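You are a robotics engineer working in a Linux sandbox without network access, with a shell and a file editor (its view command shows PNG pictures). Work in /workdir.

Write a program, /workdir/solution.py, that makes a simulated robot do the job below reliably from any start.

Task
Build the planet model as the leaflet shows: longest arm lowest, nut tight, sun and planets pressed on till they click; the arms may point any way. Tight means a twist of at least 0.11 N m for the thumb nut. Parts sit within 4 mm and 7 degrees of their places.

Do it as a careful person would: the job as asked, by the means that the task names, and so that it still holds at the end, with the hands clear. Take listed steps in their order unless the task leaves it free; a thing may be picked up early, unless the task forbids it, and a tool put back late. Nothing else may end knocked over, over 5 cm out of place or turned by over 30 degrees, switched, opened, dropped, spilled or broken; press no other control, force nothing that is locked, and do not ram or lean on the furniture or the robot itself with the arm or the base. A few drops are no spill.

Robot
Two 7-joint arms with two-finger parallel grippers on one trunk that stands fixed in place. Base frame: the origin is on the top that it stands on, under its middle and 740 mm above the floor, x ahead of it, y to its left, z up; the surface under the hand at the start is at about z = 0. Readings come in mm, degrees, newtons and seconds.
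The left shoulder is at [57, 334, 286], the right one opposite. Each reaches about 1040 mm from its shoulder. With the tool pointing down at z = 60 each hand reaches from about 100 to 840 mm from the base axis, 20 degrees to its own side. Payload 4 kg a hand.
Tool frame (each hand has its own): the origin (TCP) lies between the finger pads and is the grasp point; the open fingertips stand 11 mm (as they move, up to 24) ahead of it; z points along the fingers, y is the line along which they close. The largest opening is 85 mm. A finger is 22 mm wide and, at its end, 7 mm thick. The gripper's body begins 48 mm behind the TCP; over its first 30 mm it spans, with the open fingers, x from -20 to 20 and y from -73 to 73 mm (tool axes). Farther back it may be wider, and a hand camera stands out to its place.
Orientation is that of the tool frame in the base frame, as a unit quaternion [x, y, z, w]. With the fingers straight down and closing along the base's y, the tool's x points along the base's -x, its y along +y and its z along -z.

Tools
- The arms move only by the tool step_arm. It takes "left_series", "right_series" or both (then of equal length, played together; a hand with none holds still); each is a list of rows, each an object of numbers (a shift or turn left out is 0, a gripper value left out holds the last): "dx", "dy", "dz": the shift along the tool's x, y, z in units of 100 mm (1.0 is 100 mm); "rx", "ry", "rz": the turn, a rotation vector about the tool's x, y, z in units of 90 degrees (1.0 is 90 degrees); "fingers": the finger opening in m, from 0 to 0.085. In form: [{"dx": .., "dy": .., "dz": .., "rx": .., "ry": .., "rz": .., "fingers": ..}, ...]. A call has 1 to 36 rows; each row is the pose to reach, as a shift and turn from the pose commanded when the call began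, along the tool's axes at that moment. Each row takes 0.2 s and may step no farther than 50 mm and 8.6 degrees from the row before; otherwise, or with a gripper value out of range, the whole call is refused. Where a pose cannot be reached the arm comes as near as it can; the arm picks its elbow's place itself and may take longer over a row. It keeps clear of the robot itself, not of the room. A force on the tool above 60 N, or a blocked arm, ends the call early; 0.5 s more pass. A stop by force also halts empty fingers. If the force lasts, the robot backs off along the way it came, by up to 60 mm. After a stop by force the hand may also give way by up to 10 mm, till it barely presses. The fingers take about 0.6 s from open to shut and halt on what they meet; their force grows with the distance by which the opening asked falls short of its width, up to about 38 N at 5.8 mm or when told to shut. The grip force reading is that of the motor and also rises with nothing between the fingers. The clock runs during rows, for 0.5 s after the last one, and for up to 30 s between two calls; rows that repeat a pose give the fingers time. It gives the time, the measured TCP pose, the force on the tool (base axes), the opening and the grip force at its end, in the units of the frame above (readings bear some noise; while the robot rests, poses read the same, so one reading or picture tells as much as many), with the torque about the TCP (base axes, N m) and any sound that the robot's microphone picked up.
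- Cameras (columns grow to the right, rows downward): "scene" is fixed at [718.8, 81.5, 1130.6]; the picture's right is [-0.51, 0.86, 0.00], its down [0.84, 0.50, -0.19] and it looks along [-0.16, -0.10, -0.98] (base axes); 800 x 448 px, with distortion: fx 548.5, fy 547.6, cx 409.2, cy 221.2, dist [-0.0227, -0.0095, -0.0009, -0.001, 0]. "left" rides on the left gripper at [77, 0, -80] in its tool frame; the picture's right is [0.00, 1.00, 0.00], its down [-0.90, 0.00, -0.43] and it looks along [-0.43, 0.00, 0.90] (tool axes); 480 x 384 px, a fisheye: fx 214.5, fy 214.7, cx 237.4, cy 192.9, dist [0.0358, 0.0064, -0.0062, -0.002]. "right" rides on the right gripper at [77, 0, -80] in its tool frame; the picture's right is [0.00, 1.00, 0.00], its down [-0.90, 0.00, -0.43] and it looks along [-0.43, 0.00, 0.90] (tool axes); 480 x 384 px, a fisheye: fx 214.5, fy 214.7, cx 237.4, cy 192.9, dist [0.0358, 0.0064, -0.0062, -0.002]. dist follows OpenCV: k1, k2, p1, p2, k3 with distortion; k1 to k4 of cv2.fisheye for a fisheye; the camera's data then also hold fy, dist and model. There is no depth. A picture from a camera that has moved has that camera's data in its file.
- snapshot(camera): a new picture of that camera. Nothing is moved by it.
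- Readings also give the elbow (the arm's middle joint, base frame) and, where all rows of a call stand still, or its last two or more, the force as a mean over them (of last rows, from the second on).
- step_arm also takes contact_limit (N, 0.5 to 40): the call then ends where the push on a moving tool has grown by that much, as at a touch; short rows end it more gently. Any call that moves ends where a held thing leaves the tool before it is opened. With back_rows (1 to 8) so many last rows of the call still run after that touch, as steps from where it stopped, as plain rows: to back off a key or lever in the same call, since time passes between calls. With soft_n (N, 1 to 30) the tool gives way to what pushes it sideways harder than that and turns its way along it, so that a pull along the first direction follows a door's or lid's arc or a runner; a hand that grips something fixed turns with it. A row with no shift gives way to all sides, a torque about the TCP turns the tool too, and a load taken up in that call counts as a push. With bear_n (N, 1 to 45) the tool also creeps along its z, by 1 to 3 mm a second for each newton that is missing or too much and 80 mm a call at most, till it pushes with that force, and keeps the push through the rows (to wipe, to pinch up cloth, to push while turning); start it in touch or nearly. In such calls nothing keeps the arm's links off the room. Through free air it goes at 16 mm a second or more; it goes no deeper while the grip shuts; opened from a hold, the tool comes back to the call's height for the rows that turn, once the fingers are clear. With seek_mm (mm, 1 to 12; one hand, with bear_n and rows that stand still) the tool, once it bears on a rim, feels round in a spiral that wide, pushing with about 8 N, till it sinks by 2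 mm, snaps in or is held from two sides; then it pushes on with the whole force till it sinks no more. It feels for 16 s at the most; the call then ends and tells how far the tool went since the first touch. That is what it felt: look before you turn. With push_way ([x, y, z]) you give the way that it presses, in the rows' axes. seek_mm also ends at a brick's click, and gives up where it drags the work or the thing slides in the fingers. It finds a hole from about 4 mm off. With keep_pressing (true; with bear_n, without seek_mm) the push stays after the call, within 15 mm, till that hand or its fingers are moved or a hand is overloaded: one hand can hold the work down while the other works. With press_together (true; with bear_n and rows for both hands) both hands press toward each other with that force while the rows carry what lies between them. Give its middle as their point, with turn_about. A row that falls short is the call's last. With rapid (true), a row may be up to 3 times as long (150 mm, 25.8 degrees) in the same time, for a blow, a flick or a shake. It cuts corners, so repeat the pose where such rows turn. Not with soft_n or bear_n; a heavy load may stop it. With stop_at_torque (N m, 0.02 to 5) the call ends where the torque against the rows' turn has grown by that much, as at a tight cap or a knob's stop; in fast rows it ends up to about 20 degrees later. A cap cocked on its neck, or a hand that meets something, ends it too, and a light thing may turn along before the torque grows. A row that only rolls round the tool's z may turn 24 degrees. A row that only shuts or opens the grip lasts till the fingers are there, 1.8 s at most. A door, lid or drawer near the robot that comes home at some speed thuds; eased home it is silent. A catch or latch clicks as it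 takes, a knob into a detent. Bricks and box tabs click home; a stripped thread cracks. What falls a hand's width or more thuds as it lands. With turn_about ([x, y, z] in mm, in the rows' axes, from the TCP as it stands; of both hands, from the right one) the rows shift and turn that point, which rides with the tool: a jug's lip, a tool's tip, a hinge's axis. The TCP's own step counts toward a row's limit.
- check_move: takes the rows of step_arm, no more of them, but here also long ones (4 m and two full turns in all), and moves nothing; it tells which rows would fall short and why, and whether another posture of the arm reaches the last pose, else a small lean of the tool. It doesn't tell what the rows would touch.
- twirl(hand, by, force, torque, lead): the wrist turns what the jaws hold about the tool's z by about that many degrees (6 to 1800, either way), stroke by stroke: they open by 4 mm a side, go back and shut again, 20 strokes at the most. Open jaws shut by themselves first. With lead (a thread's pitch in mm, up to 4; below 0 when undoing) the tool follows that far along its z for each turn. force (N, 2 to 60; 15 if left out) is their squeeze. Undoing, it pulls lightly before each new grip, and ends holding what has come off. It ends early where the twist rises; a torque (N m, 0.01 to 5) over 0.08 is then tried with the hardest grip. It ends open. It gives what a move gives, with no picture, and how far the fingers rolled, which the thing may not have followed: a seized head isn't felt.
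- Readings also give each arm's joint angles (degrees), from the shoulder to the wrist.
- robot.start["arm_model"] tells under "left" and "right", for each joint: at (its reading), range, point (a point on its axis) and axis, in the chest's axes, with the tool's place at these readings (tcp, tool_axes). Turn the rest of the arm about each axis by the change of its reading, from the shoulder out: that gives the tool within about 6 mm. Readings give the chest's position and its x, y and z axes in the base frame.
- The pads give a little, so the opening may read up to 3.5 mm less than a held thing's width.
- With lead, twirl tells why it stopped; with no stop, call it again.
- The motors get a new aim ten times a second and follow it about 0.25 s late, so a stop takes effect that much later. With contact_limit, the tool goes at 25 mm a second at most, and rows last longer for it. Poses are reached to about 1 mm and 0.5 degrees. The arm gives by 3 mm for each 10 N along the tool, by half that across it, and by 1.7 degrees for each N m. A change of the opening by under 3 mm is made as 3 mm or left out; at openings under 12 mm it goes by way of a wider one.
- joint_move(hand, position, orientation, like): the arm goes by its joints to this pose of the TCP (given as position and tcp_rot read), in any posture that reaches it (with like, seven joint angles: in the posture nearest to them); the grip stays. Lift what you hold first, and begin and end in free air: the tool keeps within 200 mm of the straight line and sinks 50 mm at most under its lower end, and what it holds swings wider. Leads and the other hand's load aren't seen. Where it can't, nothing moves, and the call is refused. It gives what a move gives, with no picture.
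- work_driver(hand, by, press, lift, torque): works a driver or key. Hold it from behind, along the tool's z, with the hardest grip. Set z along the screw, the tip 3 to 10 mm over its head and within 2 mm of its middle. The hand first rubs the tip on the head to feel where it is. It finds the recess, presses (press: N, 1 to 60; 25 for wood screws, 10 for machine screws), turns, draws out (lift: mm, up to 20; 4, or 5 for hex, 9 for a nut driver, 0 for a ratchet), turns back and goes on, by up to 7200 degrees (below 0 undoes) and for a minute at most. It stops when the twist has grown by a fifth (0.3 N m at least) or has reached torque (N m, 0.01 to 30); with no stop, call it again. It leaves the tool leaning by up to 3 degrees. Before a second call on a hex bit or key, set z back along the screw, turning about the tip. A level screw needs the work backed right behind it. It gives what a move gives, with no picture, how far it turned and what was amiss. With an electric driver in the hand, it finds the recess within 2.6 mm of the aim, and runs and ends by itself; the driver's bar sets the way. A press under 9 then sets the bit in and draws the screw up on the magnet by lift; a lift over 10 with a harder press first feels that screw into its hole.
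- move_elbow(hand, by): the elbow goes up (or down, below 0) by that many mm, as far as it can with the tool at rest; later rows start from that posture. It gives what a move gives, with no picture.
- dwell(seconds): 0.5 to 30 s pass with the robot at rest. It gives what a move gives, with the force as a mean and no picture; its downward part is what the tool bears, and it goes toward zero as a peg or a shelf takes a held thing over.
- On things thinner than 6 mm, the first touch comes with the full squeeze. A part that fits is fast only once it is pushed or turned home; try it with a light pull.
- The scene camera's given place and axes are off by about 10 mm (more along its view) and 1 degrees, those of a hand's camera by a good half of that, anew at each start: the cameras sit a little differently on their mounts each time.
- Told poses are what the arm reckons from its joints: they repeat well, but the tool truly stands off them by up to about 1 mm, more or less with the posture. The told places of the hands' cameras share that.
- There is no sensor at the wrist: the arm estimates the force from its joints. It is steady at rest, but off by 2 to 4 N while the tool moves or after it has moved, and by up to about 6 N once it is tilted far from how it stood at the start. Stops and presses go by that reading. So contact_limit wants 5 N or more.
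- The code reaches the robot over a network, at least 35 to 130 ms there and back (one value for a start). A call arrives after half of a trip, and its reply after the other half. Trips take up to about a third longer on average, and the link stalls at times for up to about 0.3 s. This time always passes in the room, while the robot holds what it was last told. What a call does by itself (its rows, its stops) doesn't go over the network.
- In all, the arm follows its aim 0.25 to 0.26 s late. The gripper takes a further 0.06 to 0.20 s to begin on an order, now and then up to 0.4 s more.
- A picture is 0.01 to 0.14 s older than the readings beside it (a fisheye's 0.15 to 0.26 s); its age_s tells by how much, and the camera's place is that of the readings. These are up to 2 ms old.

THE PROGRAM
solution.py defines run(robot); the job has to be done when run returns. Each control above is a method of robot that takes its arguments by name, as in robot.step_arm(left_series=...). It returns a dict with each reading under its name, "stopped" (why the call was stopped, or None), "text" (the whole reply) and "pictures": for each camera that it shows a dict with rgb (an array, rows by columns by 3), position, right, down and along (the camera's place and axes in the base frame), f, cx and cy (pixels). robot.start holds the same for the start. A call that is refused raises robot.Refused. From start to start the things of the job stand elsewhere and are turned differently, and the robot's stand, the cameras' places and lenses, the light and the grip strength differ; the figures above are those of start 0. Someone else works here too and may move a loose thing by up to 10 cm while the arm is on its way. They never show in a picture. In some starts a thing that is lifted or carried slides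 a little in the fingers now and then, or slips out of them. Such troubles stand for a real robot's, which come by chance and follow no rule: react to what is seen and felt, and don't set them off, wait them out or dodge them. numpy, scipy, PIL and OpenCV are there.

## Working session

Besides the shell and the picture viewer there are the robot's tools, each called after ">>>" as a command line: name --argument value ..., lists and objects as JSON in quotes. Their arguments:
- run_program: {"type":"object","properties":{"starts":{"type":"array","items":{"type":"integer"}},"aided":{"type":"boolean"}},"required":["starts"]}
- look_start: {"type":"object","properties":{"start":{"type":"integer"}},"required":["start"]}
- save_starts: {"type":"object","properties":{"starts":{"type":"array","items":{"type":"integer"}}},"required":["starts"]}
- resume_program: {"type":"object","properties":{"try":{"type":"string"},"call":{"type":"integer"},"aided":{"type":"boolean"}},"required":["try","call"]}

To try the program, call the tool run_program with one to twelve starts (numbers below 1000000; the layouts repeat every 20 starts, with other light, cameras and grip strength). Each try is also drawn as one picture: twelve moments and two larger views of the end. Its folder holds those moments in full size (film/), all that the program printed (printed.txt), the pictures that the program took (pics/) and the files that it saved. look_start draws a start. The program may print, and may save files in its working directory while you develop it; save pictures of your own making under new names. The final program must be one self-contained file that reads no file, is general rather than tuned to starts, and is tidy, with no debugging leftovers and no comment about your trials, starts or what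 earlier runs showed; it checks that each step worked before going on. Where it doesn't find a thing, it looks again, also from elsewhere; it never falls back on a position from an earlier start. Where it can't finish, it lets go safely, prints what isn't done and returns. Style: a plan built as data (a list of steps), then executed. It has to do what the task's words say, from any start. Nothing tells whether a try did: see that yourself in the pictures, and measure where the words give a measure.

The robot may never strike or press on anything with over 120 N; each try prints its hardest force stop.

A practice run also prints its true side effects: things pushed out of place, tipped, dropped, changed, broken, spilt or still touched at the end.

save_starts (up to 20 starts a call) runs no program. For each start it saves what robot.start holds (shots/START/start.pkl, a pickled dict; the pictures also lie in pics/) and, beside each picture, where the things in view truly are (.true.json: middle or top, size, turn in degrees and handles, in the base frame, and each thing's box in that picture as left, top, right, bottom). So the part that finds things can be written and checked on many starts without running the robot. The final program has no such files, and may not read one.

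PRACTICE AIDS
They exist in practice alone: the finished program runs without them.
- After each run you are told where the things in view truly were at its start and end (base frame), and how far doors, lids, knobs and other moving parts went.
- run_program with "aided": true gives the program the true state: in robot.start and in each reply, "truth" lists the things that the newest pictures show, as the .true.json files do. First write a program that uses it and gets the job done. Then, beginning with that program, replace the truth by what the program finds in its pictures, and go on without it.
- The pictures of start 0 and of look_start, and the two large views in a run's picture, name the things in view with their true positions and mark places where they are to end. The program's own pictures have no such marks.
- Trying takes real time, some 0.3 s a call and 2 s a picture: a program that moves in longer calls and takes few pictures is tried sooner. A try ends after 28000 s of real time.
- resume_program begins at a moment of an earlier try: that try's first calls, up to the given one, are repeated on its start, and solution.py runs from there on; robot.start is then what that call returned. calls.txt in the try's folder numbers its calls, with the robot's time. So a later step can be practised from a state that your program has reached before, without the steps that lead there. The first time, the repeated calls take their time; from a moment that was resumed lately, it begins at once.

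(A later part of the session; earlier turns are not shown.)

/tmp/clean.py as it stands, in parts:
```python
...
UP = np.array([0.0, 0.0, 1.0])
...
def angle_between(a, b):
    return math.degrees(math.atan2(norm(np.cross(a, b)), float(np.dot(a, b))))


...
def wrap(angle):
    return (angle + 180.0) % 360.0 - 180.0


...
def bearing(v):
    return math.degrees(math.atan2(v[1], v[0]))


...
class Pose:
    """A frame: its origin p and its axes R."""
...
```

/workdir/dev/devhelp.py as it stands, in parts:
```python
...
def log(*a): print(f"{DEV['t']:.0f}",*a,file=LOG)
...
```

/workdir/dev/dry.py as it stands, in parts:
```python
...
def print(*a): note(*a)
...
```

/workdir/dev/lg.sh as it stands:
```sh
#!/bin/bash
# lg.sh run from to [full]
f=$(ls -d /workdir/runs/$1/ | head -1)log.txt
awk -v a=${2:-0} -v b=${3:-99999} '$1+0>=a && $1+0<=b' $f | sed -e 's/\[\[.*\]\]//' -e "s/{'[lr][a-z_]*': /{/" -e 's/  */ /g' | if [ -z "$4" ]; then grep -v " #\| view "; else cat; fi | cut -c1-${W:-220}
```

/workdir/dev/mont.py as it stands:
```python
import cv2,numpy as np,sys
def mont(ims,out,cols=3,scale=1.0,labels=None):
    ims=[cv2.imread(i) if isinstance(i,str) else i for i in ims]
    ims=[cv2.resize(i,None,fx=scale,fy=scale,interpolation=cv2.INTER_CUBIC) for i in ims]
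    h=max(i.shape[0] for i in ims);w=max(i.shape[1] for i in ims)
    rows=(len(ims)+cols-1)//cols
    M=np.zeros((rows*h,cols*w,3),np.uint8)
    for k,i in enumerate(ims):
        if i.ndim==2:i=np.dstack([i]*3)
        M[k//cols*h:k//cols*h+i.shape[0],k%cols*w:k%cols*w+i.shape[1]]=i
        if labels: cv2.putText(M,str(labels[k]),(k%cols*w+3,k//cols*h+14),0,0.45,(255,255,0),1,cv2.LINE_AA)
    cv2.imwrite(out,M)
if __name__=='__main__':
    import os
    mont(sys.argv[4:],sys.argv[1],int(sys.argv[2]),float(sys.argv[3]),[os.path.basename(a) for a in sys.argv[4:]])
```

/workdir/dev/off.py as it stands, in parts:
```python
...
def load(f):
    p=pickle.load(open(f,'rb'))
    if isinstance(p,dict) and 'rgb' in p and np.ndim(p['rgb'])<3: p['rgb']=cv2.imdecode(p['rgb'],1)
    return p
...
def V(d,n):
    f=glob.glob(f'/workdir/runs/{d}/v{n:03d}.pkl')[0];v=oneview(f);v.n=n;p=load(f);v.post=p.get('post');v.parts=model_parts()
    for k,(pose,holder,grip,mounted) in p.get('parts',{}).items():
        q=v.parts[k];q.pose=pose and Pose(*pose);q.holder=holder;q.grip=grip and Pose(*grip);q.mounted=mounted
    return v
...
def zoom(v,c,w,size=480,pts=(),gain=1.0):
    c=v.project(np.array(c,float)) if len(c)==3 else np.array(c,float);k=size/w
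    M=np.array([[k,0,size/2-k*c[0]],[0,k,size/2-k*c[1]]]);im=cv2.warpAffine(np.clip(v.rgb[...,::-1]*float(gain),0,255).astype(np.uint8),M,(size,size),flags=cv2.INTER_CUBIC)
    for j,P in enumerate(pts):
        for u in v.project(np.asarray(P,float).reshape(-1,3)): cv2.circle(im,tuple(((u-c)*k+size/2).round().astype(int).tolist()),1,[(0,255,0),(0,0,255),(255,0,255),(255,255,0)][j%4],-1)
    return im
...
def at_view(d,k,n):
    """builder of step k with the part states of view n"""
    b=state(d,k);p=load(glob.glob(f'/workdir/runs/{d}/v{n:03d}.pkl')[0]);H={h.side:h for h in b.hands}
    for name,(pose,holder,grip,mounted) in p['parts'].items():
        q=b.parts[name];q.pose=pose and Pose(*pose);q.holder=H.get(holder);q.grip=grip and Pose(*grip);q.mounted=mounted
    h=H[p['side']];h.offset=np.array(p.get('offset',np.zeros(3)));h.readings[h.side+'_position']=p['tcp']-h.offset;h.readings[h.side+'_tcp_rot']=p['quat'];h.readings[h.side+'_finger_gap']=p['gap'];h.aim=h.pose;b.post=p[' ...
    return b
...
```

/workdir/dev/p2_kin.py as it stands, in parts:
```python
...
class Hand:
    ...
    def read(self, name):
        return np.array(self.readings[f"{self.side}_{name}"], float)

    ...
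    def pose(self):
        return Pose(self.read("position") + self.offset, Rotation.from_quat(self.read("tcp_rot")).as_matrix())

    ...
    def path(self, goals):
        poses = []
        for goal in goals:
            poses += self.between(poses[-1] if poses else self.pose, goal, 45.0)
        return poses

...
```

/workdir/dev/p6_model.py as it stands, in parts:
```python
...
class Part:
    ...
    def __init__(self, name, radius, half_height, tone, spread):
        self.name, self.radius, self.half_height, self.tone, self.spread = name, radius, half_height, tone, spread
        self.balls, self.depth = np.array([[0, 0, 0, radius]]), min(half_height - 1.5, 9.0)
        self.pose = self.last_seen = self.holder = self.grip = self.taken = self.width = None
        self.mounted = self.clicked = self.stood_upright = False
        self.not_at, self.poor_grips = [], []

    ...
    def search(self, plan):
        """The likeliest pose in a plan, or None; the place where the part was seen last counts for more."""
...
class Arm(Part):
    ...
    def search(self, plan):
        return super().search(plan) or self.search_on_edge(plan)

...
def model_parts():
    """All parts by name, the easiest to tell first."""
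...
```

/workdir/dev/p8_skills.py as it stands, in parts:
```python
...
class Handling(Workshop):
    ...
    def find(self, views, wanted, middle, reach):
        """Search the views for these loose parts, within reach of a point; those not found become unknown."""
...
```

```bash
cd /workdir/dev; cat p2_kin.py | sed -n 75,202p; cat p3_parts.py
```

```text
    @property
    def pose(self):
        return Pose(self.read("position") + self.offset, Rotation.from_quat(self.read("tcp_rot")).as_matrix())

    @property
    def gap(self):
        return float(self.read("finger_gap"))

    def call(self, control, **arguments):
        try:
            reply = getattr(self.robot, control)(**arguments)
        except self.robot.Refused as refusal:
            raise Trouble(f"{control} was refused: {refusal}") from refusal
        self.readings.update({name: value for name, value in reply.items() if name in self.readings})
        self.sounds += f" {reply.get('heard', '')}"
        if "hand" in arguments:
            self.aim = self.pose
        return reply

    def play(self, poses, gap=None, **options):
        """Rows count from the pose last commanded; the aim, our reckoning of it, is drawn towards the readings."""
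        rows = []
        for pose in poses:
            numbers = np.r_[self.aim.to_local(pose.p) / 100, rotvec_of(self.aim.R.T @ pose.R) / 90].round(6)
            rows.append(dict(zip(("dx", "dy", "dz", "rx", "ry", "rz"), map(float, numbers))))
            if gap is not None:
                rows[-1]["fingers"] = float(np.clip(gap, 0, 85)) / 1000
        reply = self.call("step_arm", **{f"{self.side}_series": rows}, **options)
        last, now = poses[-1], self.pose
        if reply["stopped"] or "bear_n" in options or norm(now.p - last.p) > 1.5:
            self.aim = now
        else:
            self.aim = Pose(last.p + 0.35 * (now.p - last.p), turn(0.35 * rotvec_of(now.R @ last.R.T)) @ last.R)
        return reply

    def between(self, a, b, stride):
        """Poses from a to b: straight if that is short and needs hardly a turn, else as the joints turn evenly."""
        shift, spin = b.p - a.p, rotvec_of(b.R @ a.R.T)
        ends = [None] if norm(shift[:2]) < 165 and norm(spin) < 10 else [self.links.solve(a), self.links.solve(b)]

        def poses(count):
            if any(q is None for q in ends):
                return [Pose(a.p + t * shift, turn(t * spin) @ a.R) for t in np.linspace(0, 1, count + 1)]
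            return [self.links.forward(q)[0] for q in np.linspace(*ends, count + 1)]

        longest = max(max(norm(y.p - x.p) / stride, turned(x.R, y.R) / 7.6) for x, y in itertools.pairwise(poses(8)))
        return poses(max(1, math.ceil(8 * longest)))[1:-1] + [b]

    def path(self, goals):
        poses = []
        for goal in goals:
            poses += self.between(poses[-1] if poses else self.pose, goal, 45.0)
        return poses

    def elbow_drift(self):
        """How far the elbow has swung away from its highest place."""
        q = self.links.solve(self.pose)
        return 0.0 if q is None else norm(self.read("elbow") - self.links.forward(q)[1][3])

    def move(self, *goals, gap=None, leeway=None):
        """Go through the goals in free air. Turns swing the elbow out; it is raised before that exceeds the leeway."""
        poses = self.path(goals)
        while poses:
            count = math.ceil(len(poses) / math.ceil(len(poses) / 36))
            if leeway is not None:
                swing = ELBOW_SWING * np.cumsum([turned(a.R, b.R) for a, b in zip([self.pose] + poses, poses[:count])])
                if self.elbow_drift() > max(leeway - swing[-1], 35):
                    self.call("move_elbow", hand=self.side, by=200)
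                count = max(min(count, 3), np.searchsorted(swing, leeway - self.elbow_drift(), "right"))
            reply, end = self.play(poses[:count], gap), poses[count - 1]
            if not reply["stopped"] and norm(self.pose.p - end.p) > 3:
                reply = self.play(self.path([end, end]), gap)
            if reply["stopped"] or norm(self.pose.p - end.p) > 6:
                raise Trouble(f"the {self.side} hand did not get there: {reply['stopped'] or 'out of reach'}")
            poses = poses[count:]
        if leeway is not None and self.elbow_drift() > leeway + 60:
            self.call("move_elbow", hand=self.side, by=200)

    def settle(self, goal, within=0.5):
        """Go to a pose exactly. The joints stick in small steps, so a miss is mended by coming in anew."""
        self.move(goal)
        for _ in range(3):
            if norm((self.pose.p - goal.p) * (1, 1, 0.5)) > within:
                self.move(backed(goal, 4), goal)

    def swing_to(self, goal):
        """Go by the joints into the elbow-up posture of a pose."""
        q = self.links.solve(goal)
        if q is None:
            raise Trouble(f"the {self.side} hand does not reach {goal.p.round()}")
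        self.call("joint_move", hand=self.side, position=(goal.p - self.offset).tolist(),
                  orientation=Rotation.from_matrix(goal.R).as_quat().tolist(), like=q.tolist())

    def straighten(self):
        """Go back into the elbow-up posture if the wrist has flipped over."""
        q = self.links.solve(self.pose)
        if q is not None and self.links.slack(q) > 0 and self.read("joint angles")[5] < 0:
            self.swing_to(self.pose)

    def look(self):
        self.call("dwell", seconds=0.5)
        return View(self, self.call("snapshot", camera=self.side)["pictures"][self.side])

    def fingers(self, gap, rows=1):
        return self.play([self.aim] * rows, gap)

    def feel(self, goal, limit, stride=4.0):
        """Go slowly towards a pose until something pushes back."""
        return self.play(self.between(self.aim, goal, max(stride, norm(goal.p - self.aim.p) / 34)), contact_limit=limit)

    def bear_down(self, force, **options):
        return self.play([self.aim] * 4, bear_n=force, push_way=(-UP @ self.aim.R).tolist(), **options)

    def ease_off(self):
        """Rise till the tool no longer bears down on anything."""
        for _ in range(8):
            force = self.read("ft_force")[2]
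            if force > 3.5:
                self.play([self.aim.shifted(UP * 0.35 * (force - 1))] * 2)
                self.aim = self.pose

    def relax_at(self, goal):
        """Close in on a pose by the readings; after a press the pose last commanded is not known well."""
        for attempt in range(5):
            self.aim = self.pose
            if not attempt or norm(goal.p - self.aim.p) > 0.7:
                self.feel(goal, 20, 1.5)


# ---------------------------------------------------------------- the gripper's shape, in tool axes

def tip_reach(gap):
    """How far the fingertips stand ahead of the TCP at this opening."""
    return math.sqrt(57.4 ** 2 - (gap / 2 - 5.5) ** 2) - 33.4


def gripper_boxes(gap):
    """Rows of (x0, y0, z0, x1, y1, z1); the first four are the pads."""
    tip, inner = tip_reach(gap), gap / 2
    finger = [(-11, inner, tip - 5, 11, inner + 7, tip), (-11, inner, tip - 37, 11, inner + 13, tip - 5),
              (-19, inner, -35, 19, inner + 33, tip - 37), (-20, 14, -90, 20, 65 + 0.14 * gap, -35)]
    both = [box for x0, y0, z0, x1, y1, z1 in finger for box in ((x0, y0, z0, x1, y1, z1), (x0, -y1, z0, x1, -y0, z1))]
    body = [(-20, -20, -90, 20, 20, -48), (-38, -42, -180, 38, 42, -88), (-55, -25, -121, -29, 25, -84),
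            (37, -10, -123, 62, 10, -102), (59, -22, -115, 97, 22, -83), (37, -55, -178, 85, 55, -130),
            (-46, -46, -355, 46, 46, -180)]
    return np.array(both + body, float)


def box_points(boxes):
    """The corners and the middles of the edges and faces of each box."""
    share = np.array(list(itertools.product((0, 0.5, 1), repeat=3)))
    return boxes[:, None, :3] + share * (boxes[:, None, 3:] - boxes[:, None, :3])


def box_distance(points, low, high):
    outside = np.maximum(low - points, points - high)
    return np.linalg.norm(np.maximum(outside, 0), axis=-1) + np.minimum(outside.max(-1), 0)


# ---------------------------------------------------------------- outlines: (points, directions along the edge)

def circle(middle, axis, radius, count=48):
    u, v = across(axis)
    angles = np.linspace(0, 2 * np.pi, count, endpoint=False)[:, None]
    return middle + radius * (np.cos(angles) * u + np.sin(angles) * v), np.cos(angles) * v - np.sin(angles) * u


def arc(middle, axis, radius, towards, span, count):
    v = unit(np.cross(axis, towards))
    u = np.cross(v, unit(axis))
    angles = np.radians(np.linspace(-span, span, count))[:, None]
    return middle + radius * (np.cos(angles) * u + np.sin(angles) * v), np.cos(angles) * v - np.sin(angles) * u


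def line(a, b, count):
    a, b = np.asarray(a, float), np.asarray(b, float)
    return a + ((np.arange(count) + 0.5) / count)[:, None] * (b - a), np.tile(unit(b - a), (count, 1))


def joined(*outlines):
    return tuple(np.concatenate(column) for column in zip(*outlines))


def sphere_outline(middle, radius, eye, count=40):
    distance = norm(eye - middle)
    shrink = radius / distance
    return circle(middle + (eye - middle) * shrink ** 2, eye - middle, radius * math.sqrt(1 - shrink ** 2), count)


def rod_outline(a, b, radius, eye, count):
    side = radius * unit(np.cross(np.subtract(b, a), eye - np.asarray(a, float)))
    return joined(line(a + side, b + side, count), line(a - side, b - side, count))


def drum_outline(radius, half_height, hole, eye):
    """A short cylinder about z with a hole: the face that is seen and the near edge of the other, or its side."""
    face, off = UP * math.copysign(half_height, eye[2]), math.hypot(eye[0], eye[1])
    near = [arc(end, UP, radius, eye, 0.85 * math.degrees(math.acos(radius / off)), 16)
            for end in (-face, face) if off > 1.5 * radius]
    sides = [rod_outline(face, -face, radius, eye, 8)] if abs(eye[2]) < off else []
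    if abs(eye[2]) < 0.35 * off:
        return joined(*near, *sides)
    return joined(circle(face, UP, radius), circle(face, UP, hole, 20), *near[:1], *sides)
```

```bash
cd /workdir/dev; cat off.py; cat p4_view.py | sed -n 1,184p
```

```text
# offline harness
import pickle,json,glob,sys,os,time
import numpy as np;sys.path.insert(0,"/workdir/dev")
for f in sorted(glob.glob('/workdir/dev/p[0-9]*_*.py')): exec(compile(open(f).read(),f,'exec'))
from mont import mont
MAT=np.array([4.55,-0.07,0.02])
class FH:
    def __init__(s,side): s.side=side;s.mount_error=np.zeros(6);s.mat_tone=MAT;s.tool_from_camera=None;s.offset=np.zeros(3);s.aim=Pose([0,0,0])
def mkview(h,pic,p,q,gap):
    h.offset=np.array(pic.get("offset",np.zeros(3)));h.pose=Pose(p-h.offset,Rotation.from_quat(q).as_matrix());h.gap=gap;return View(h,pic)
def startviews(s):
    S=pickle.load(open(f'/workdir/shots/{s}/start.pkl','rb'))
    return [mkview(FH(x),S['pictures'][x],S[x+'_position'],S[x+'_tcp_rot'],85) for x in('left','right')],json.load(open(f'/workdir/shots/{s}/pics/000_scene.true.json'))['things']
def untone(t):
    t=np.nan_to_num(t+MAT,nan=0);g=t[...,0]-(t[...,1]+t[...,2])/3
    return np.clip(np.exp(np.stack([g+t[...,2],g,g+t[...,1]],-1))-6,0,255).astype(np.uint8)
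def roompic(room,views,step=2.5):
    grid=plan_grid(room.bench,(-500,-750),(350,750),step,4);im=untone(plan_picture(views,grid)).copy()
    px=lambda P:tuple(((room.bench.to_local(P)[[1,0]]+[750,500])/step).round().astype(int).tolist())
    B=room.bench.to_world
    cv2.rectangle(im,px(B(-room.board)),px(B(room.board)),(0,255,0));cv2.rectangle(im,px(B([*room.table[0],0])),px(B([*room.table[1],0])),(255,0,0))
    cv2.line(im,px(room.leaflet.to_world([0,-215,0])),px(room.leaflet.to_world([0,215,0])),(0,0,255))
    return im,px
def load(f):
    p=pickle.load(open(f,'rb'))
    if isinstance(p,dict) and 'rgb' in p and np.ndim(p['rgb'])<3: p['rgb']=cv2.imdecode(p['rgb'],1)
    return p
def state(d,k):
    class U(pickle.Unpickler):
        def persistent_load(s,n): return globals()[n]
    b=U(open(glob.glob(f'/workdir/runs/{d}/state{k}.pkl')[0],'rb')).load()
    for h in b.hands: h.offset=getattr(h,'offset',np.zeros(3))
    return b
def V(d,n):
    f=glob.glob(f'/workdir/runs/{d}/v{n:03d}.pkl')[0];v=oneview(f);v.n=n;p=load(f);v.post=p.get('post');v.parts=model_parts()
    for k,(pose,holder,grip,mounted) in p.get('parts',{}).items():
        q=v.parts[k];q.pose=pose and Pose(*pose);q.holder=holder;q.grip=grip and Pose(*grip);q.mounted=mounted
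    return v
view=V
def runviews(d,tags=None,final=True):
    d=glob.glob(f'/workdir/runs/{d}')[0];H={x:FH(x) for x in('left','right')};V=[]
    for f in sorted(glob.glob(d+'/v*.pkl')):
        p=load(f);h=H[p['side']];h.mount_error=p['mount'];h.mat_tone=p['mat']
        if tags and not any(p['tag'].startswith(t) for t in tags): continue
        v=mkview(h,p,p['tcp'],p['quat'],p['gap']);v.tag=p['tag'];v.truth=p['truth'];v.n=int(f[-7:-4]);v.gap=p['gap'];V.append(v)
    return V,H
def oneview(f,mount=None,side='left'):
    p=load(f);h=FH(p.get('side',side));h.mount_error=np.array(p['mount'] if mount is None else mount);h.mat_tone=p.get('mat',MAT)
    v=mkview(h,p,p['tcp'],p['quat'],p['gap']);v.tag=p.get('tag');v.truth=p['truth'];v.gap=p['gap'];return v
def zoom(v,c,w,size=480,pts=(),gain=1.0):
    c=v.project(np.array(c,float)) if len(c)==3 else np.array(c,float);k=size/w
    M=np.array([[k,0,size/2-k*c[0]],[0,k,size/2-k*c[1]]]);im=cv2.warpAffine(np.clip(v.rgb[...,::-1]*float(gain),0,255).astype(np.uint8),M,(size,size),flags=cv2.INTER_CUBIC)
    for j,P in enumerate(pts):
        for u in v.project(np.asarray(P,float).reshape(-1,3)): cv2.circle(im,tuple(((u-c)*k+size/2).round().astype(int).tolist()),1,[(0,255,0),(0,0,255),(255,0,255),(255,255,0)][j%4],-1)
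    return im
XR=np.array([2.54,-5.43,-13.13,0.25,0.28,-0.1]);XL=np.array([-1.46,4.22,9.54,0.73,-0.41,-0.86])
def rundir(s): return os.path.basename(sorted(glob.glob(f'/workdir/runs/02[012]_start{s}'))[0])
def truths(V):
    T={}
    for v in V:
        for t in v.truth or []:
            n=t['name']
            if 'arm' in n: n='arm%d'%round(t['size'][0]) if 'size' in t else n
            T[n]=t
    return T
np.set_printoptions(suppress=True,linewidth=200)
def layout(s):
    C=load('/workdir/dev/cals.pkl');V,H=runviews(rundir(s))
    for x in H: H[x].mount_error=C[s,x][0]
    post=(C[s,'left'][1]+C[s,'right'][1])/2;f=f'/tmp/room{s}.pkl'
    room=Room.__new__(Room);vars(room).update(load(f)[0])
    return V,room,post,truths(V)
ARMLEN={236:'Neptune',212:'Uranus',181:'Saturn',147:'Jupiter',123:'Mars',104:'Earth',85:'Venus',67:'Mercury'}
def truepos(T):
    out={}
    for k,t in T.items():
        c=np.array(t['centre'])
        if k.startswith('arm'):
            L=int(k[3:]);p=c-(L/2-25)*heading(t['yaw']);p[2]=c[2]-t['size'][2]/2;out[ARMLEN[L]+' arm']=(p,t['yaw'],t['tilt'])
        elif 'ball' in k: out[k.split()[1].capitalize()]=(c,t['yaw'],t['tilt'])
        elif 'collar' in k: out['collar']=(c,t['yaw'],t['tilt'])
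        else: out[k]=(c,t['yaw'],t['tilt'])
    return out

def dialballs(post):
    g=[(x,y,DIAL_TOP-6,8) for x in range(-80,81,8) for y in range(-80,81,8) if x*x+y*y<80**2]+[(0,0,z,5) for z in range(28,141,4)]
    return np.array(g,float)+[*post,0]

def at_view(d,k,n):
    """builder of step k with the part states of view n"""
    b=state(d,k);p=load(glob.glob(f'/workdir/runs/{d}/v{n:03d}.pkl')[0]);H={h.side:h for h in b.hands}
    for name,(pose,holder,grip,mounted) in p['parts'].items():
        q=b.parts[name];q.pose=pose and Pose(*pose);q.holder=H.get(holder);q.grip=grip and Pose(*grip);q.mounted=mounted
    h=H[p['side']];h.offset=np.array(p.get('offset',np.zeros(3)));h.readings[h.side+'_position']=p['tcp']-h.offset;h.readings[h.side+'_tcp_rot']=p['quat'];h.readings[h.side+'_finger_gap']=p['gap'];h.aim=h.pose;b.post=p['post']
    return b
def why(b,hand,pose):
    q=hand.links.solve(pose)
    if q is None: return 'noIK'
    L=hand.links.middle_line(q)
    return 'q%s slack%.0f wall%.0f low%.0f other%.0f'%(q.round(),hand.links.slack(q)-3,b.room.wall_distance(L[:-4]).min()-75,L[:-4,2].min()-90,np.linalg.norm(L[:,None]-b.resting[b.other(hand)][1],axis=-1).min()-180)


# ---------------------------------------------------------------- pictures

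def tone_of(rgb):
    """Log brightness, redness and blueness; shade changes only the first."""
    logs = np.log(rgb + 6.0)
    return np.stack([logs.mean(-1), logs[..., 0] - logs[..., 1], logs[..., 2] - logs[..., 1]], -1)


def whole_numbers(values):
    return np.round(values).astype(int).tolist()


def sample(image, pixels, outside=0):
    flat = np.clip(pixels, -9, 9999).reshape(-1, pixels.shape[-2], 2).astype(np.float32)
    values = cv2.remap(image, flat, None, cv2.INTER_LINEAR, borderValue=(outside,) * 3)
    return values.reshape(pixels.shape[:-1] + image.shape[2:])


class View:
    """A picture of a hand's camera, with the gripper and the lens's dark corners blanked out."""

    thin_lines = False

    def __init__(self, hand, picture):
        u, _, vt = np.linalg.svd(np.column_stack([picture["right"], picture["down"], picture["along"]]))
        self.hand, self.gap, self.told = hand, hand.gap, Pose(picture["position"], u @ vt)
        hand.tool_from_camera = hand.tool_from_camera or self.told.inverse() @ hand.pose
        self.focal, self.middle = np.array([picture["f"], picture["fy"]]), np.array([picture["cx"], picture["cy"]])
        self.bend = np.r_[picture["dist"][::-1], 1.0]
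        self.rgb = np.ascontiguousarray(picture["rgb"], np.uint8)
        self.shown = np.zeros(self.rgb.shape[:2], np.uint8)
        cv2.circle(self.shown, whole_numbers(self.middle), int(1.08 * self.focal[0]), 255, -1)
        for box in box_points(gripper_boxes(hand.gap)[:9]):
            corners = self.project(self.tool.to_world(box)).round().astype(np.int32)
            cv2.fillConvexPoly(self.shown, cv2.convexHull(corners), 0)

    @property
    def tool(self):
        return self.told.shifted(self.hand.offset) @ self.hand.tool_from_camera

    def camera(self, mount_error=None):
        error = self.hand.mount_error if mount_error is None else mount_error
        return self.told.shifted(self.hand.offset) @ Pose(error[:3], turn(error[3:]))

    @property
    def eye(self):
        return self.camera().p

    def project(self, points, mount_error=None):
        q = self.camera(mount_error).to_local(points)
        off = np.hypot(q[..., 0], q[..., 1]) + 1e-9
        angle = np.minimum(np.arctan2(off, q[..., 2]), 1.5)
        return q[..., :2] * (angle * np.polyval(self.bend, angle ** 2) / off)[..., None] * self.focal + self.middle

    def colours(self, pixels):
        """NaN where they are blanked out."""
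        return np.where(sample(self.shown, pixels)[..., None] == 255, sample(self.rgb, pixels), np.float32("nan"))

    def tones(self, points):
        """The tone seen at each point against that of the board's mat."""
        return tone_of(self.colours(self.project(points))) - self.hand.mat_tone

    def variant(self, **changes):
        twin = copy.copy(self)
        vars(twin).update(changes)
        return twin

    def without(self, balls):
        """The view with what these balls (x, y, z, radius) cover blanked out."""
        shown, local = self.shown.copy(), self.camera().to_local(balls[:, :3])
        balls, local = balls[local[:, 2] > 10], local[local[:, 2] > 10]
        radii = 1.1 * self.focal[0] * balls[:, 3] / np.linalg.norm(local, axis=1) + 1
        for pixel, radius in zip(whole_numbers(self.project(balls[:, :3])), whole_numbers(radii)):
            cv2.circle(shown, pixel, radius, 0, -1)
        return self.variant(shown=shown)

    def uncovered(self):
        return self.variant(shown=np.full_like(self.shown, 255))

    def trace(self, points, directions, reach):
        """For each point of an outline the clearest edge (or thin light line) within reach pixels across it."""
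        pixels = self.project(points)
        along = unit(self.project(points + 0.1 * directions) - pixels)
        normals = np.stack([-along[:, 1], along[:, 0]], -1)
        steps = np.arange(-reach - 2, reach + 2.01, 0.25)
        strips = pixels[:, None] + steps[:, None] * normals[:, None]
        colours = sum(self.colours(strips + shift * along[:, None]) for shift in (-0.8, 0, 0.8)) / 3
        slope = ndimage.gaussian_filter1d(colours, 2.4, axis=1, order=2 if self.thin_lines else 1, truncate=3)
        strength = -16 * slope[..., :2].sum(-1) if self.thin_lines else 4 * np.linalg.norm(slope, axis=-1)
        strength = np.nan_to_num(strength)[:, 7:-7]
        before, peak, after = strength[:, :-2], strength[:, 1:-1], strength[:, 2:]
        merit = peak * ((peak > before) & (peak >= after) & (before * after > 0)) / (1 + (steps[8:-8] / reach) ** 2)
        rows, best = np.arange(len(points)), merit.argmax(1)
        a, b, c = before[rows, best], peak[rows, best], after[rows, best]
        offset = steps[8:-8][best] + 0.25 * np.clip((a - c) / (2 * (a - 2 * b + c) - 1e-6), -1, 1)
        weight = np.clip((merit[rows, best] - 2.5) / 10, 0, 1)
        hidden = np.isnan(colours[:, len(steps) // 2, 0])
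        return pixels + offset[:, None] * normals, normals, np.where(hidden, np.nan, weight)


def fit_outline(views, outline, guess, spread, reaches=(5, 3, 2)):
    """Adjust the numbers that outline(numbers, view) depends on till it lies on the edges in all views.

    Returns them and the share of the visible outline that met an edge."""
    numbers = guess = np.array(guess, float)

    def misses(trial):
        return np.concatenate([((view.project(outline(trial, view)[0]) - pixels) * normals).sum(1)
                               for view, (pixels, normals, _) in zip(views, traces)])

    for reach in reaches:
        traces = [view.trace(*outline(numbers, view), reach) for view in views]
        weight = np.concatenate([trace[2] for trace in traces])
        visible, weight = ~np.isnan(weight), np.nan_to_num(weight)
        for softness in (0.5 * reach, 0.3 * reach, 0.2 * reach):
            miss = misses(numbers)
            J = np.column_stack([(misses(numbers + 0.02 * step) - miss) / 0.02 for step in np.eye(len(guess))])
            trust = weight / (1 + (miss / softness) ** 2)
            prior = 1 / np.square(spread) * np.ones(len(guess))
            numbers = numbers - np.linalg.solve(J.T @ (J * trust[:, None]) + np.diag(prior),
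                                                J.T @ (trust * miss) + prior * (numbers - guess))
    met = np.sqrt(weight) / (1 + (misses(numbers) / 0.9) ** 4)
    return numbers, met.sum() / max(visible.sum(), 0.4 * len(visible))


def fit_pose(views, outline, pose, spread, reaches=(5, 3, 2), axes=np.eye(3)):
    """Shift and turn a pose along these axes till its outline fits; outline(eye) is in the pose's own frame.

    A seventh spread tells by how many per cent the outline may seem too large or too small."""
    shapes = {view: outline(pose.to_local(view.eye)) for view in views}

    def moved(numbers):
        return Pose(pose.p + axes @ numbers[:3], turn(axes @ numbers[3:6]) @ pose.R)

    def placed(numbers, view):
        trial = moved(numbers)
        return trial.to_world(shapes[view][0] * (1 + numbers[6:].sum() / 100)), shapes[view][1] @ trial.R.T

    numbers, quality = fit_outline(views, placed, np.zeros(len(spread)), spread, reaches)
    return moved(numbers), quality


def best_views(views, point, count):
    """The views that show a point most steeply and from nearest."""
    around = circle(point, UP, 10, 8)[0]
    merit = [unit(view.eye - point)[2] ** 4 / norm(view.eye - point) * np.isfinite(view.tones(around)).mean() ** 2
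             for view in views]
    return [views[i] for i in np.argsort(merit)[::-1][:count] if merit[i] >= 0.15 * max(merit)]


def plan_grid(frame, low, high, step, z):
    """Points of a level grid in a frame; the first index runs along its x."""
    x, y = np.meshgrid(np.arange(low[0], high[0], step), np.arange(low[1], high[1], step), indexing="ij")
    return frame.to_world(np.stack([x, y, np.full_like(x, z, float)], -1))


def plan_picture(views, grid, reach=450.0):
    """The tones on a level grid, mostly from the views that look down on it steeply and from near by."""
    tones, weights = np.zeros(grid.shape, np.float32), np.zeros(grid.shape[:2], np.float32)
    for view in views:
        near = np.abs(grid[..., :2] - view.eye[:2]).max(-1) < reach
        window = np.ix_(near.any(1), near.any(0))
        if near.any():
            seen, sight = view.tones(grid[window]), view.eye - grid[window]
            weight = (unit(sight)[..., 2] ** 10 / np.square(sight).sum(-1)) * np.isfinite(seen[..., 0])
            tones[window] += np.nan_to_num(seen) * weight[..., None]
            weights[window] += weight
    return tones / np.where(weights > 0, weights, np.nan)[..., None]


def likeness(tones, tone, spread):
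    """1 where the tones are this one, falling to 0; 0 where nothing was seen."""
    return np.nan_to_num(np.exp(-0.5 * np.square((tones - tone) / spread).sum(-1) ** 2 / 4)).astype(np.float32)


def ring_mean(image, inner, outer):
    """The mean over a ring (radii in pixels) about each pixel."""
    span = np.arange(-math.ceil(outer), math.ceil(outer) + 1)
    radius = np.hypot(span[:, None], span)
    hole = np.clip(inner + 0.5 - radius, 0, 1) if inner else 0
    kernel = (np.clip(outer + 0.5 - radius, 0, 1) - hole).astype(np.float32)
    return cv2.filter2D(image, -1, kernel / kernel.sum(), borderType=cv2.BORDER_CONSTANT)
```

```bash
cd /workdir/dev; cat > /tmp/a.py <<'EOF'
exec(open('/workdir/dev/off.py').read())
ims=[]
for n in (70,71,72,73,74,75):
    v=V('039_start145',n);ims.append(zoom(v,[495,-130,12],140,400,gain=1.3))
for n in (67,68,69):
    v=V('039_start148',n);ims.append(zoom(v,[480,252,12],140,400,gain=1.3))
mont(ims,'/tmp/m.png',3)
EOF
python3 /tmp/a.py && echo ok; ./lg.sh 039_start145 535 550 f | cut -c1-200;  ./lg.sh 039_start148 445 460 f | cut -c1-200
```

```text
ok
535 view 71
535 search Mercury arm scores 0.40 0.35 0.34 q 0.55 0.54 0.63 <[ 493.1 -127.9 13.9] tilt1@-74 x@-108>
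535 = locate Mercury arm -> [v70 v71] <[ 493.1 -127.9 13.9] tilt1@-74 x@-108> (0.5s)
535 = choose_grasp Mercury arm -> [13.90 right <[ 493.2 -128.2 31. ] tilt179@106 x@-108> 50.00] (0.1s)
537 #382 r move_ {'by': 200} p=[524.8 -67.7 96.16] F=[ 0. 0.1 -0.5] gap=85.2 ['right hand out of reach, approached as far as the arm can: row 1'] [ 38 43 15 85 -13 54 -93] dr45 wall243
540 #383 r step_ {9} p=[ 494.2 -129.7 75.76] F=[ 0.3 -0.3 0.2] gap=66.0 [] [ 38 40 22 99 -22 46 -114] dr68 wall258
541 view 72
542 #386 r step_ {1} p=[ 493.6 -128.9 52.26] F=[ 0.9 -0.7 0.5] gap=66.0 [] [ 38 42 21 100 -23 42 -112] dr67 wall247
544 #387 r step_ {6, 'contact': 7} p=[ 492.8 -127.9 31.16] F=[-0.3 -1.2 -0.4] gap=66.0 [] [ 37 44 20 100 -24 40 -112] dr66 wall236
545 #388 r step_ {1} p=[ 492.9 -127.8 30.66] F=[ 0. -1. -0.1] gap=66.0 [] [ 37 44 20 100 -24 39 -112] dr66 wall235
547 keys {'stopped in row 1 (right hand)': 'the held thing left the tool; the commanded pose is now the '}
547 #389 r step_ {1} p=[ 493.7 -125.1 41.16] F=[-0.2 -1.1 1.2] gap=0.0 ['stopped in row 1 (right hand): the held thing left the tool; the commanded pose is now the measured '] [ 37 43 20 100 -24 41 -1
549 #390 r step_ {1} p=[ 494.2 -125. 40.66] F=[ 0.6 -0.7 -0.1] gap=66.0 [] [ 37 43 20 100 -24 40 -112] dr66 wall241
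549 #391 r step_ {1} p=[ 494. -129. 76.06] F=[ 0.6 -0.1 0. ] gap=66.0 [] [ 38 40 23 99 -22 46 -113] dr68 wall258
549 PRINT the fingers shut to 0 mm instead of holding Mercury arm
445 view 68
445 search Earth arm scores 0.86 q 0.81 <[514.3 246.4 13.3] tilt1@-166 x@169>
445 = locate Earth arm -> [v67 v68] <[514.3 246.4 13.3] tilt1@-166 x@169> (0.5s)
445 = choose_grasp Earth arm -> [1.80 left <[468. 255. 33.4] tilt179@14 x@-11> 12.00] (0.0s)
447 #321 l step_ {2} p=[467.4 254.6 78.37] F=[-0.6 0. -0.2] gap=28.1 [] [ 18 33 11 112 -10 36 10] dr32 wall290
448 view 69
449 #324 l step_ {1} p=[468. 255.3 55.07] F=[ 1.2 -1.2 2.1] gap=28.1 [] [ 18 36 10 112 -10 33 10] dr31 wall278
450 #325 l step_ {6, 'contact': 7} p=[467.7 255.2 32.87] F=[-0.1 2. 0.3] gap=28.1 [] [ 17 38 9 113 -11 29 11] dr30 wall266
451 #326 l step_ {1} p=[467.8 255.1 33.07] F=[-0.1 2. 0.4] gap=27.7 [] [ 17 38 9 113 -11 29 11] dr30 wall266
457 #327 l step_ {1} p=[468.5 257.4 33.27] F=[ 0.5 4.8 -0.2] gap=15.2 [] [ 17 38 9 113 -11 29 11] dr30 wall266
458 #328 l step_ {1} p=[468.4 257.4 33.17] F=[ 0.6 0.6 -0.7] gap=27.7 [] [ 17 38 9 113 -11 29 11] dr30 wall266
459 #329 l step_ {2} p=[466.6 252.9 78.87] F=[-1.4 0.6 -2.3] gap=27.7 [] [ 18 32 11 112 -10 36 9] dr30 wall291
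459 PRINT the fingers shut to 15 mm instead of holding Earth arm
```

View /tmp/m.png

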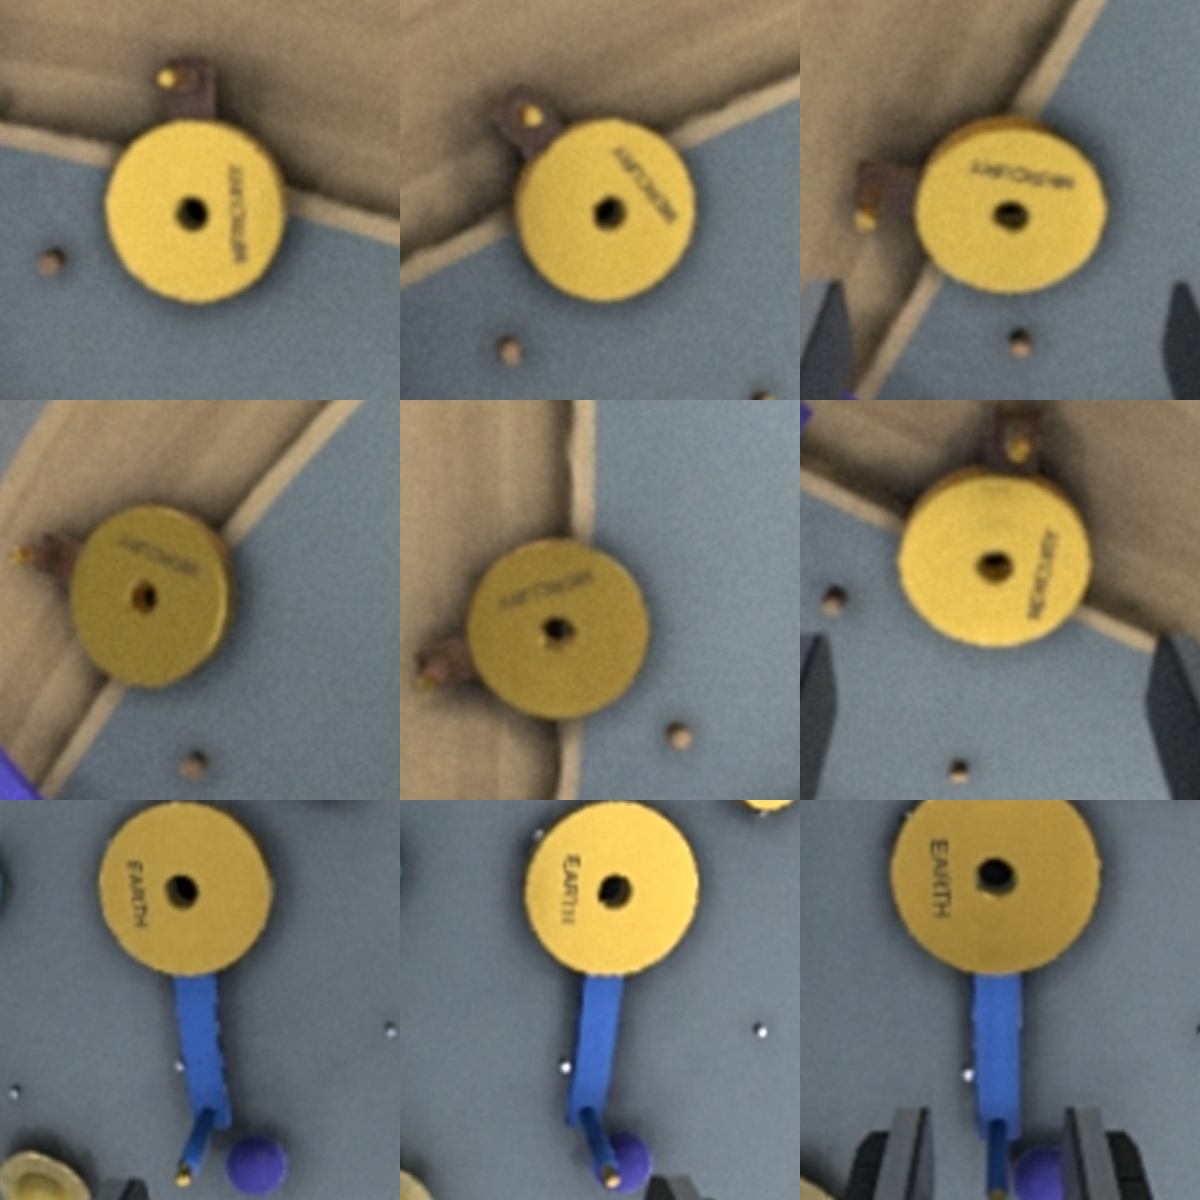

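```bash
cd /workdir/dev; cat > /tmp/merc.py <<'EOF'
exec(open('/workdir/dev/off.py').read())
import re
cases=[]
for d in sorted(glob.glob('/workdir/runs/03[1-9]_start*')):
    if not os.path.exists(d+'/log.txt') or not os.path.exists(d+'/state7.pkl'): continue
    L=open(d+'/log.txt').read().split('\n');s=int(d.split('start')[1])
    if not L[0].startswith('0 STEP -1'): continue
    for l in L:
        m=re.search(r'= locate +Mercury arm -> \[v(\d+) v(\d+)\] <\[(.*?)\] tilt(\d+)@(\S+) x@(\S+?)>',l)
        if m:
            T=json.load(open(f'/workdir/shots/{s%20}/pics/000_scene.true.json'))['things']
            t=[t for t in T if 'arm' in t['name'] and round(t['size'][0])<75]
            cases.append((os.path.basename(d),int(m[1]),int(m[2]),np.array(m[3].split(),float),float(m[6]),t[0] if t else None));break
for c in cases: print(c[0],c[3],c[4],c[5] and (c[5]['centre'],c[5]['yaw'],c[5]['tilt']))
pickle.dump(cases,open('/tmp/merc.pkl','wb'))
EOF
python3 /tmp/merc.py
```

```text
031_start2 [628.6  17.9  12.7] 0.0 ([638.0, 19.0, 20.0], 0.0, 0)
031_start3 [ 642.6 -199.7   12.7] -154.0 ([634.0, -203.0, 20.0], -153.0, 0)
031_start8 [613.4 -57.3  13.7] 92.0 ([613.0, -49.0, 20.0], 92.0, 0)
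032_start0 [655.9 -93.2  11.5] 95.0 ([660.0, -85.0, 18.0], 75.0, 16)
032_start1 [ 504.3 -151.2   13.2] 46.0 ([510.0, -145.0, 20.0], 45.0, 0)
032_start13 [ 637.1 -200.8   13.5] 61.0 ([641.0, -193.0, 20.0], 59.0, 0)
032_start14 [ 428.5 -287.1   11.9] 138.0 ([423.0, -283.0, 21.0], 139.0, 16)
032_start18 [ 652.8 -143.5   12.1] -93.0 ([662.0, -141.0, 18.0], 22.0, 13)
032_start2 [628.7  17.8  12.8] 0.0 ([638.0, 19.0, 20.0], 0.0, 0)
032_start3 [ 642.6 -199.6   13. ] -154.0 ([634.0, -203.0, 20.0], -153.0, 0)
032_start8 [613.5 -57.1  13.6] 92.0 ([613.0, -49.0, 20.0], 92.0, 0)
032_start9 [636.4 -72.3  12.4] -134.0 ([632.0, -80.0, 19.0], -135.0, 19)
033_start102 [629.   18.8  12.8] 0.0 ([638.0, 19.0, 20.0], 0.0, 0)
033_start104 [654.9 -59.2  11.8] -114.0 ([654.0, -67.0, 19.0], -114.0, 17)
033_start106 [618.5 -89.1  11.2] 45.0 ([621.0, -97.0, 17.0], -79.0, 13)
033_start107 [ 544.  -166.4   12.9] 60.0 ([549.0, -160.0, 20.0], 60.0, 19)
033_start110 [634.3 -29.1  13.2] 11.0 ([643.0, -27.0, 20.0], 11.0, 0)
033_start112 [653.1 -65.7  12.6] 170.0 ([647.0, -64.0, 22.0], 170.0, 18)
033_start113 [ 637.3 -201.6   13.1] 61.0 ([641.0, -193.0, 20.0], 59.0, 0)
033_start115 [630.8 -29.1  13.4] 14.0 ([639.0, -27.0, 20.0], 14.0, 0)
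033_start117 [ 622.4 -209.5   13. ] -90.0 ([622.0, -217.0, 20.0], -90.0, 0)
033_start118 [ 652.6 -143.9   12.8] 84.0 ([662.0, -141.0, 18.0], 22.0, 13)
033_start119 [579.7   8.   13.2] 80.0 ([580.0, 16.0, 20.0], 83.0, 0)
035_start120 [656.5 -93.7  11.5] 75.0 ([660.0, -85.0, 18.0], 75.0, 16)
035_start121 [ 503.1 -150.8   13.6] 45.0 ([510.0, -145.0, 20.0], 45.0, 0)
035_start123 [ 643.  -198.7   12.1] -154.0 ([634.0, -203.0, 20.0], -153.0, 0)
035_start125 [ 492.2 -128.    13.5] -28.0 ([500.0, -132.0, 20.0], -29.0, 0)
035_start128 [613.1 -57.5  13.9] 91.0 ([613.0, -49.0, 20.0], 92.0, 0)
035_start129 [636.3 -71.9  12.2] -134.0 ([632.0, -80.0, 19.0], -135.0, 19)
035_start131 [ 650.1 -213.    12.5] -156.0 ([642.0, -217.0, 20.0], -155.0, 0)
035_start134 [ 427.8 -287.2   11.6] 138.0 ([423.0, -283.0, 21.0], 139.0, 16)
035_start136 [ 492.4 -182.9   13.2] -77.0 ([495.0, -191.0, 20.0], -78.0, 0)
035_start138 [ 652.7 -144.4   12.7] -92.0 ([662.0, -141.0, 18.0], 22.0, 13)
037_start122 [629.2  18.7  14. ] 1.0 ([638.0, 19.0, 20.0], 0.0, 0)
037_start124 [656.5 -59.2  12. ] -109.0 ([654.0, -67.0, 19.0], -114.0, 17)
037_start126 [618.9 -88.7  11.7] -79.0 ([621.0, -97.0, 17.0], -79.0, 13)
037_start127 [ 543.3 -165.9   13.1] 53.0 ([549.0, -160.0, 20.0], 60.0, 19)
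037_start130 [635.3 -27.5  14.5] 12.0 ([643.0, -27.0, 20.0], 11.0, 0)
037_start132 [653.  -65.7  12.6] 170.0 ([647.0, -64.0, 22.0], 170.0, 18)
037_start133 [ 637.3 -200.6   13.8] 60.0 ([641.0, -193.0, 20.0], 59.0, 0)
037_start135 [631.  -29.9  12.9] 13.0 ([639.0, -27.0, 20.0], 14.0, 0)
037_start137 [ 622.  -208.6   12.6] -90.0 ([622.0, -217.0, 20.0], -90.0, 0)
037_start139 [579.8   8.   13.3] 84.0 ([580.0, 16.0, 20.0], 83.0, 0)
039_start140 [655.4 -93.6  12.1] 75.0 ([660.0, -85.0, 18.0], 75.0, 16)
039_start141 [ 503.6 -150.9   13.2] 45.0 ([510.0, -145.0, 20.0], 45.0, 0)
039_start143 [ 641.5 -198.8   13.3] -154.0 ([634.0, -203.0, 20.0], -153.0, 0)
039_start144 [655.9 -59.6  11.5] -118.0 ([654.0, -67.0, 19.0], -114.0, 17)
039_start145 [ 493.1 -127.9   13.9] -108.0 ([500.0, -132.0, 20.0], -29.0, 0)
039_start146 [618.2 -87.7  12.2] -79.0 ([621.0, -97.0, 17.0], -79.0, 13)
039_start148 [613.  -57.6  13.5] 93.0 ([613.0, -49.0, 20.0], 92.0, 0)
039_start149 [636.7 -72.5  12.7] -135.0 ([632.0, -80.0, 19.0], -135.0, 19)
039_start152 [653.1 -65.   12.5] 169.0 ([647.0, -64.0, 22.0], 170.0, 18)
039_start157 [ 621.7 -210.2   13. ] -89.0 ([622.0, -217.0, 20.0], -90.0, 0)
```

```bash
cd /workdir/dev; cat > /tmp/merc2.py <<'EOF'
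exec(open('/workdir/dev/off.py').read())
cases=pickle.load(open('/tmp/merc.pkl','rb'))
out=[]
for d,a,b_,p,x,t in cases:
    if not os.path.exists(f'/workdir/runs/{d}/v{a:03d}.pkl'): continue
    try: b=at_view(d,7,b_)
    except Exception as e: print(d,e);continue
    fresh=model_parts()
    for n,q in b.parts.items():
        for k,v in vars(fresh[n]).items():
            if k not in('pose','last_seen','holder','grip','width','taken','stood_upright','mounted','clicked'): setattr(q,k,v)
    views=[V(d,a),V(d,b_)];arm=b.parts['Mercury arm'];before=arm.pose or Pose(p)
    t0=time.time();b.find(views,[arm],before.p,170)
    e=arm.pose and wrap(bearing(arm.pose.R[:,0])-t['yaw'])
    print(d,'err %s'%(e is not None and round(e)),'tilt',arm.pose and round(angle_between(arm.pose.R[:,2],UP)),t['tilt'],'%.1fs'%(time.time()-t0),'<<<<' if e is None or abs(e)>6 else '')
EOF
OMP_NUM_THREADS=1 python3 /tmp/merc2.py
```

```text
031_start2 err 0 tilt 1 0 0.3s 
031_start3 err -1 tilt 2 0 0.3s 
031_start8 err 0 tilt 1 0 0.4s 
032_start0 err 0 tilt 14 16 1.5s 
032_start1 err 0 tilt 0 0 0.2s 
032_start13 err 2 tilt 1 0 0.2s 
032_start14 err -1 tilt 14 16 0.3s 
032_start18 err 0 tilt 11 13 0.3s 
032_start2 err 0 tilt 1 0 0.3s 
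032_start3 err -1 tilt 2 0 0.4s 
032_start8 err 0 tilt 1 0 0.7s 
032_start9 err 1 tilt 17 19 0.4s 
033_start102 err 0 tilt 1 0 0.2s 
033_start104 err 0 tilt 16 17 0.3s 
033_start106 err 7 tilt 12 13 0.8s <<<<
033_start107 err 0 tilt 18 19 0.3s 
033_start110 err 0 tilt 0 0 0.6s 
033_start112 err 0 tilt 17 18 0.3s 
033_start113 err 2 tilt 1 0 0.4s 
033_start115 err 0 tilt 0 0 0.3s 
033_start117 err 0 tilt 2 0 0.5s 
033_start118 err 0 tilt 12 13 0.5s 
033_start119 err -3 tilt 1 0 0.2s 
035_start120 err 0 tilt 14 16 0.2s 
035_start121 err 0 tilt 0 0 0.3s 
035_start123 err -1 tilt 3 0 0.3s 
035_start125 err 1 tilt 1 0 0.3s 
035_start128 err -1 tilt 1 0 0.2s 
035_start129 err 1 tilt 17 19 0.3s 
035_start131 err -1 tilt 3 0 0.3s 
035_start134 err -1 tilt 15 16 0.3s 
035_start136 err 1 tilt 1 0 0.2s 
035_start138 err 0 tilt 13 13 0.5s 
037_start122 err 1 tilt 1 0 0.2s 
037_start124 err 5 tilt 16 17 0.3s 
037_start126 err 0 tilt 13 13 0.6s 
037_start127 err -7 tilt 18 19 0.3s <<<<
037_start130 err 1 tilt 0 0 0.2s 
037_start132 err 0 tilt 16 18 0.3s 
037_start133 err 1 tilt 1 0 0.2s 
037_start135 err -1 tilt 1 0 0.2s 
037_start137 err 0 tilt 2 0 0.2s 
037_start139 err 1 tilt 1 0 0.2s 
039_start140 err 0 tilt 14 16 0.2s 
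039_start141 err 0 tilt 1 0 0.2s 
039_start143 err -1 tilt 1 0 0.3s 
039_start144 err -4 tilt 16 17 0.4s 
039_start145 err -79 tilt 1 0 0.3s <<<<
039_start146 err 0 tilt 12 13 0.3s 
039_start148 err 1 tilt 0 0 0.2s 
039_start149 err 0 tilt 17 19 0.3s 
039_start152 err -1 tilt 17 18 0.3s 
039_start157 err 1 tilt 1 0 0.3s 
```

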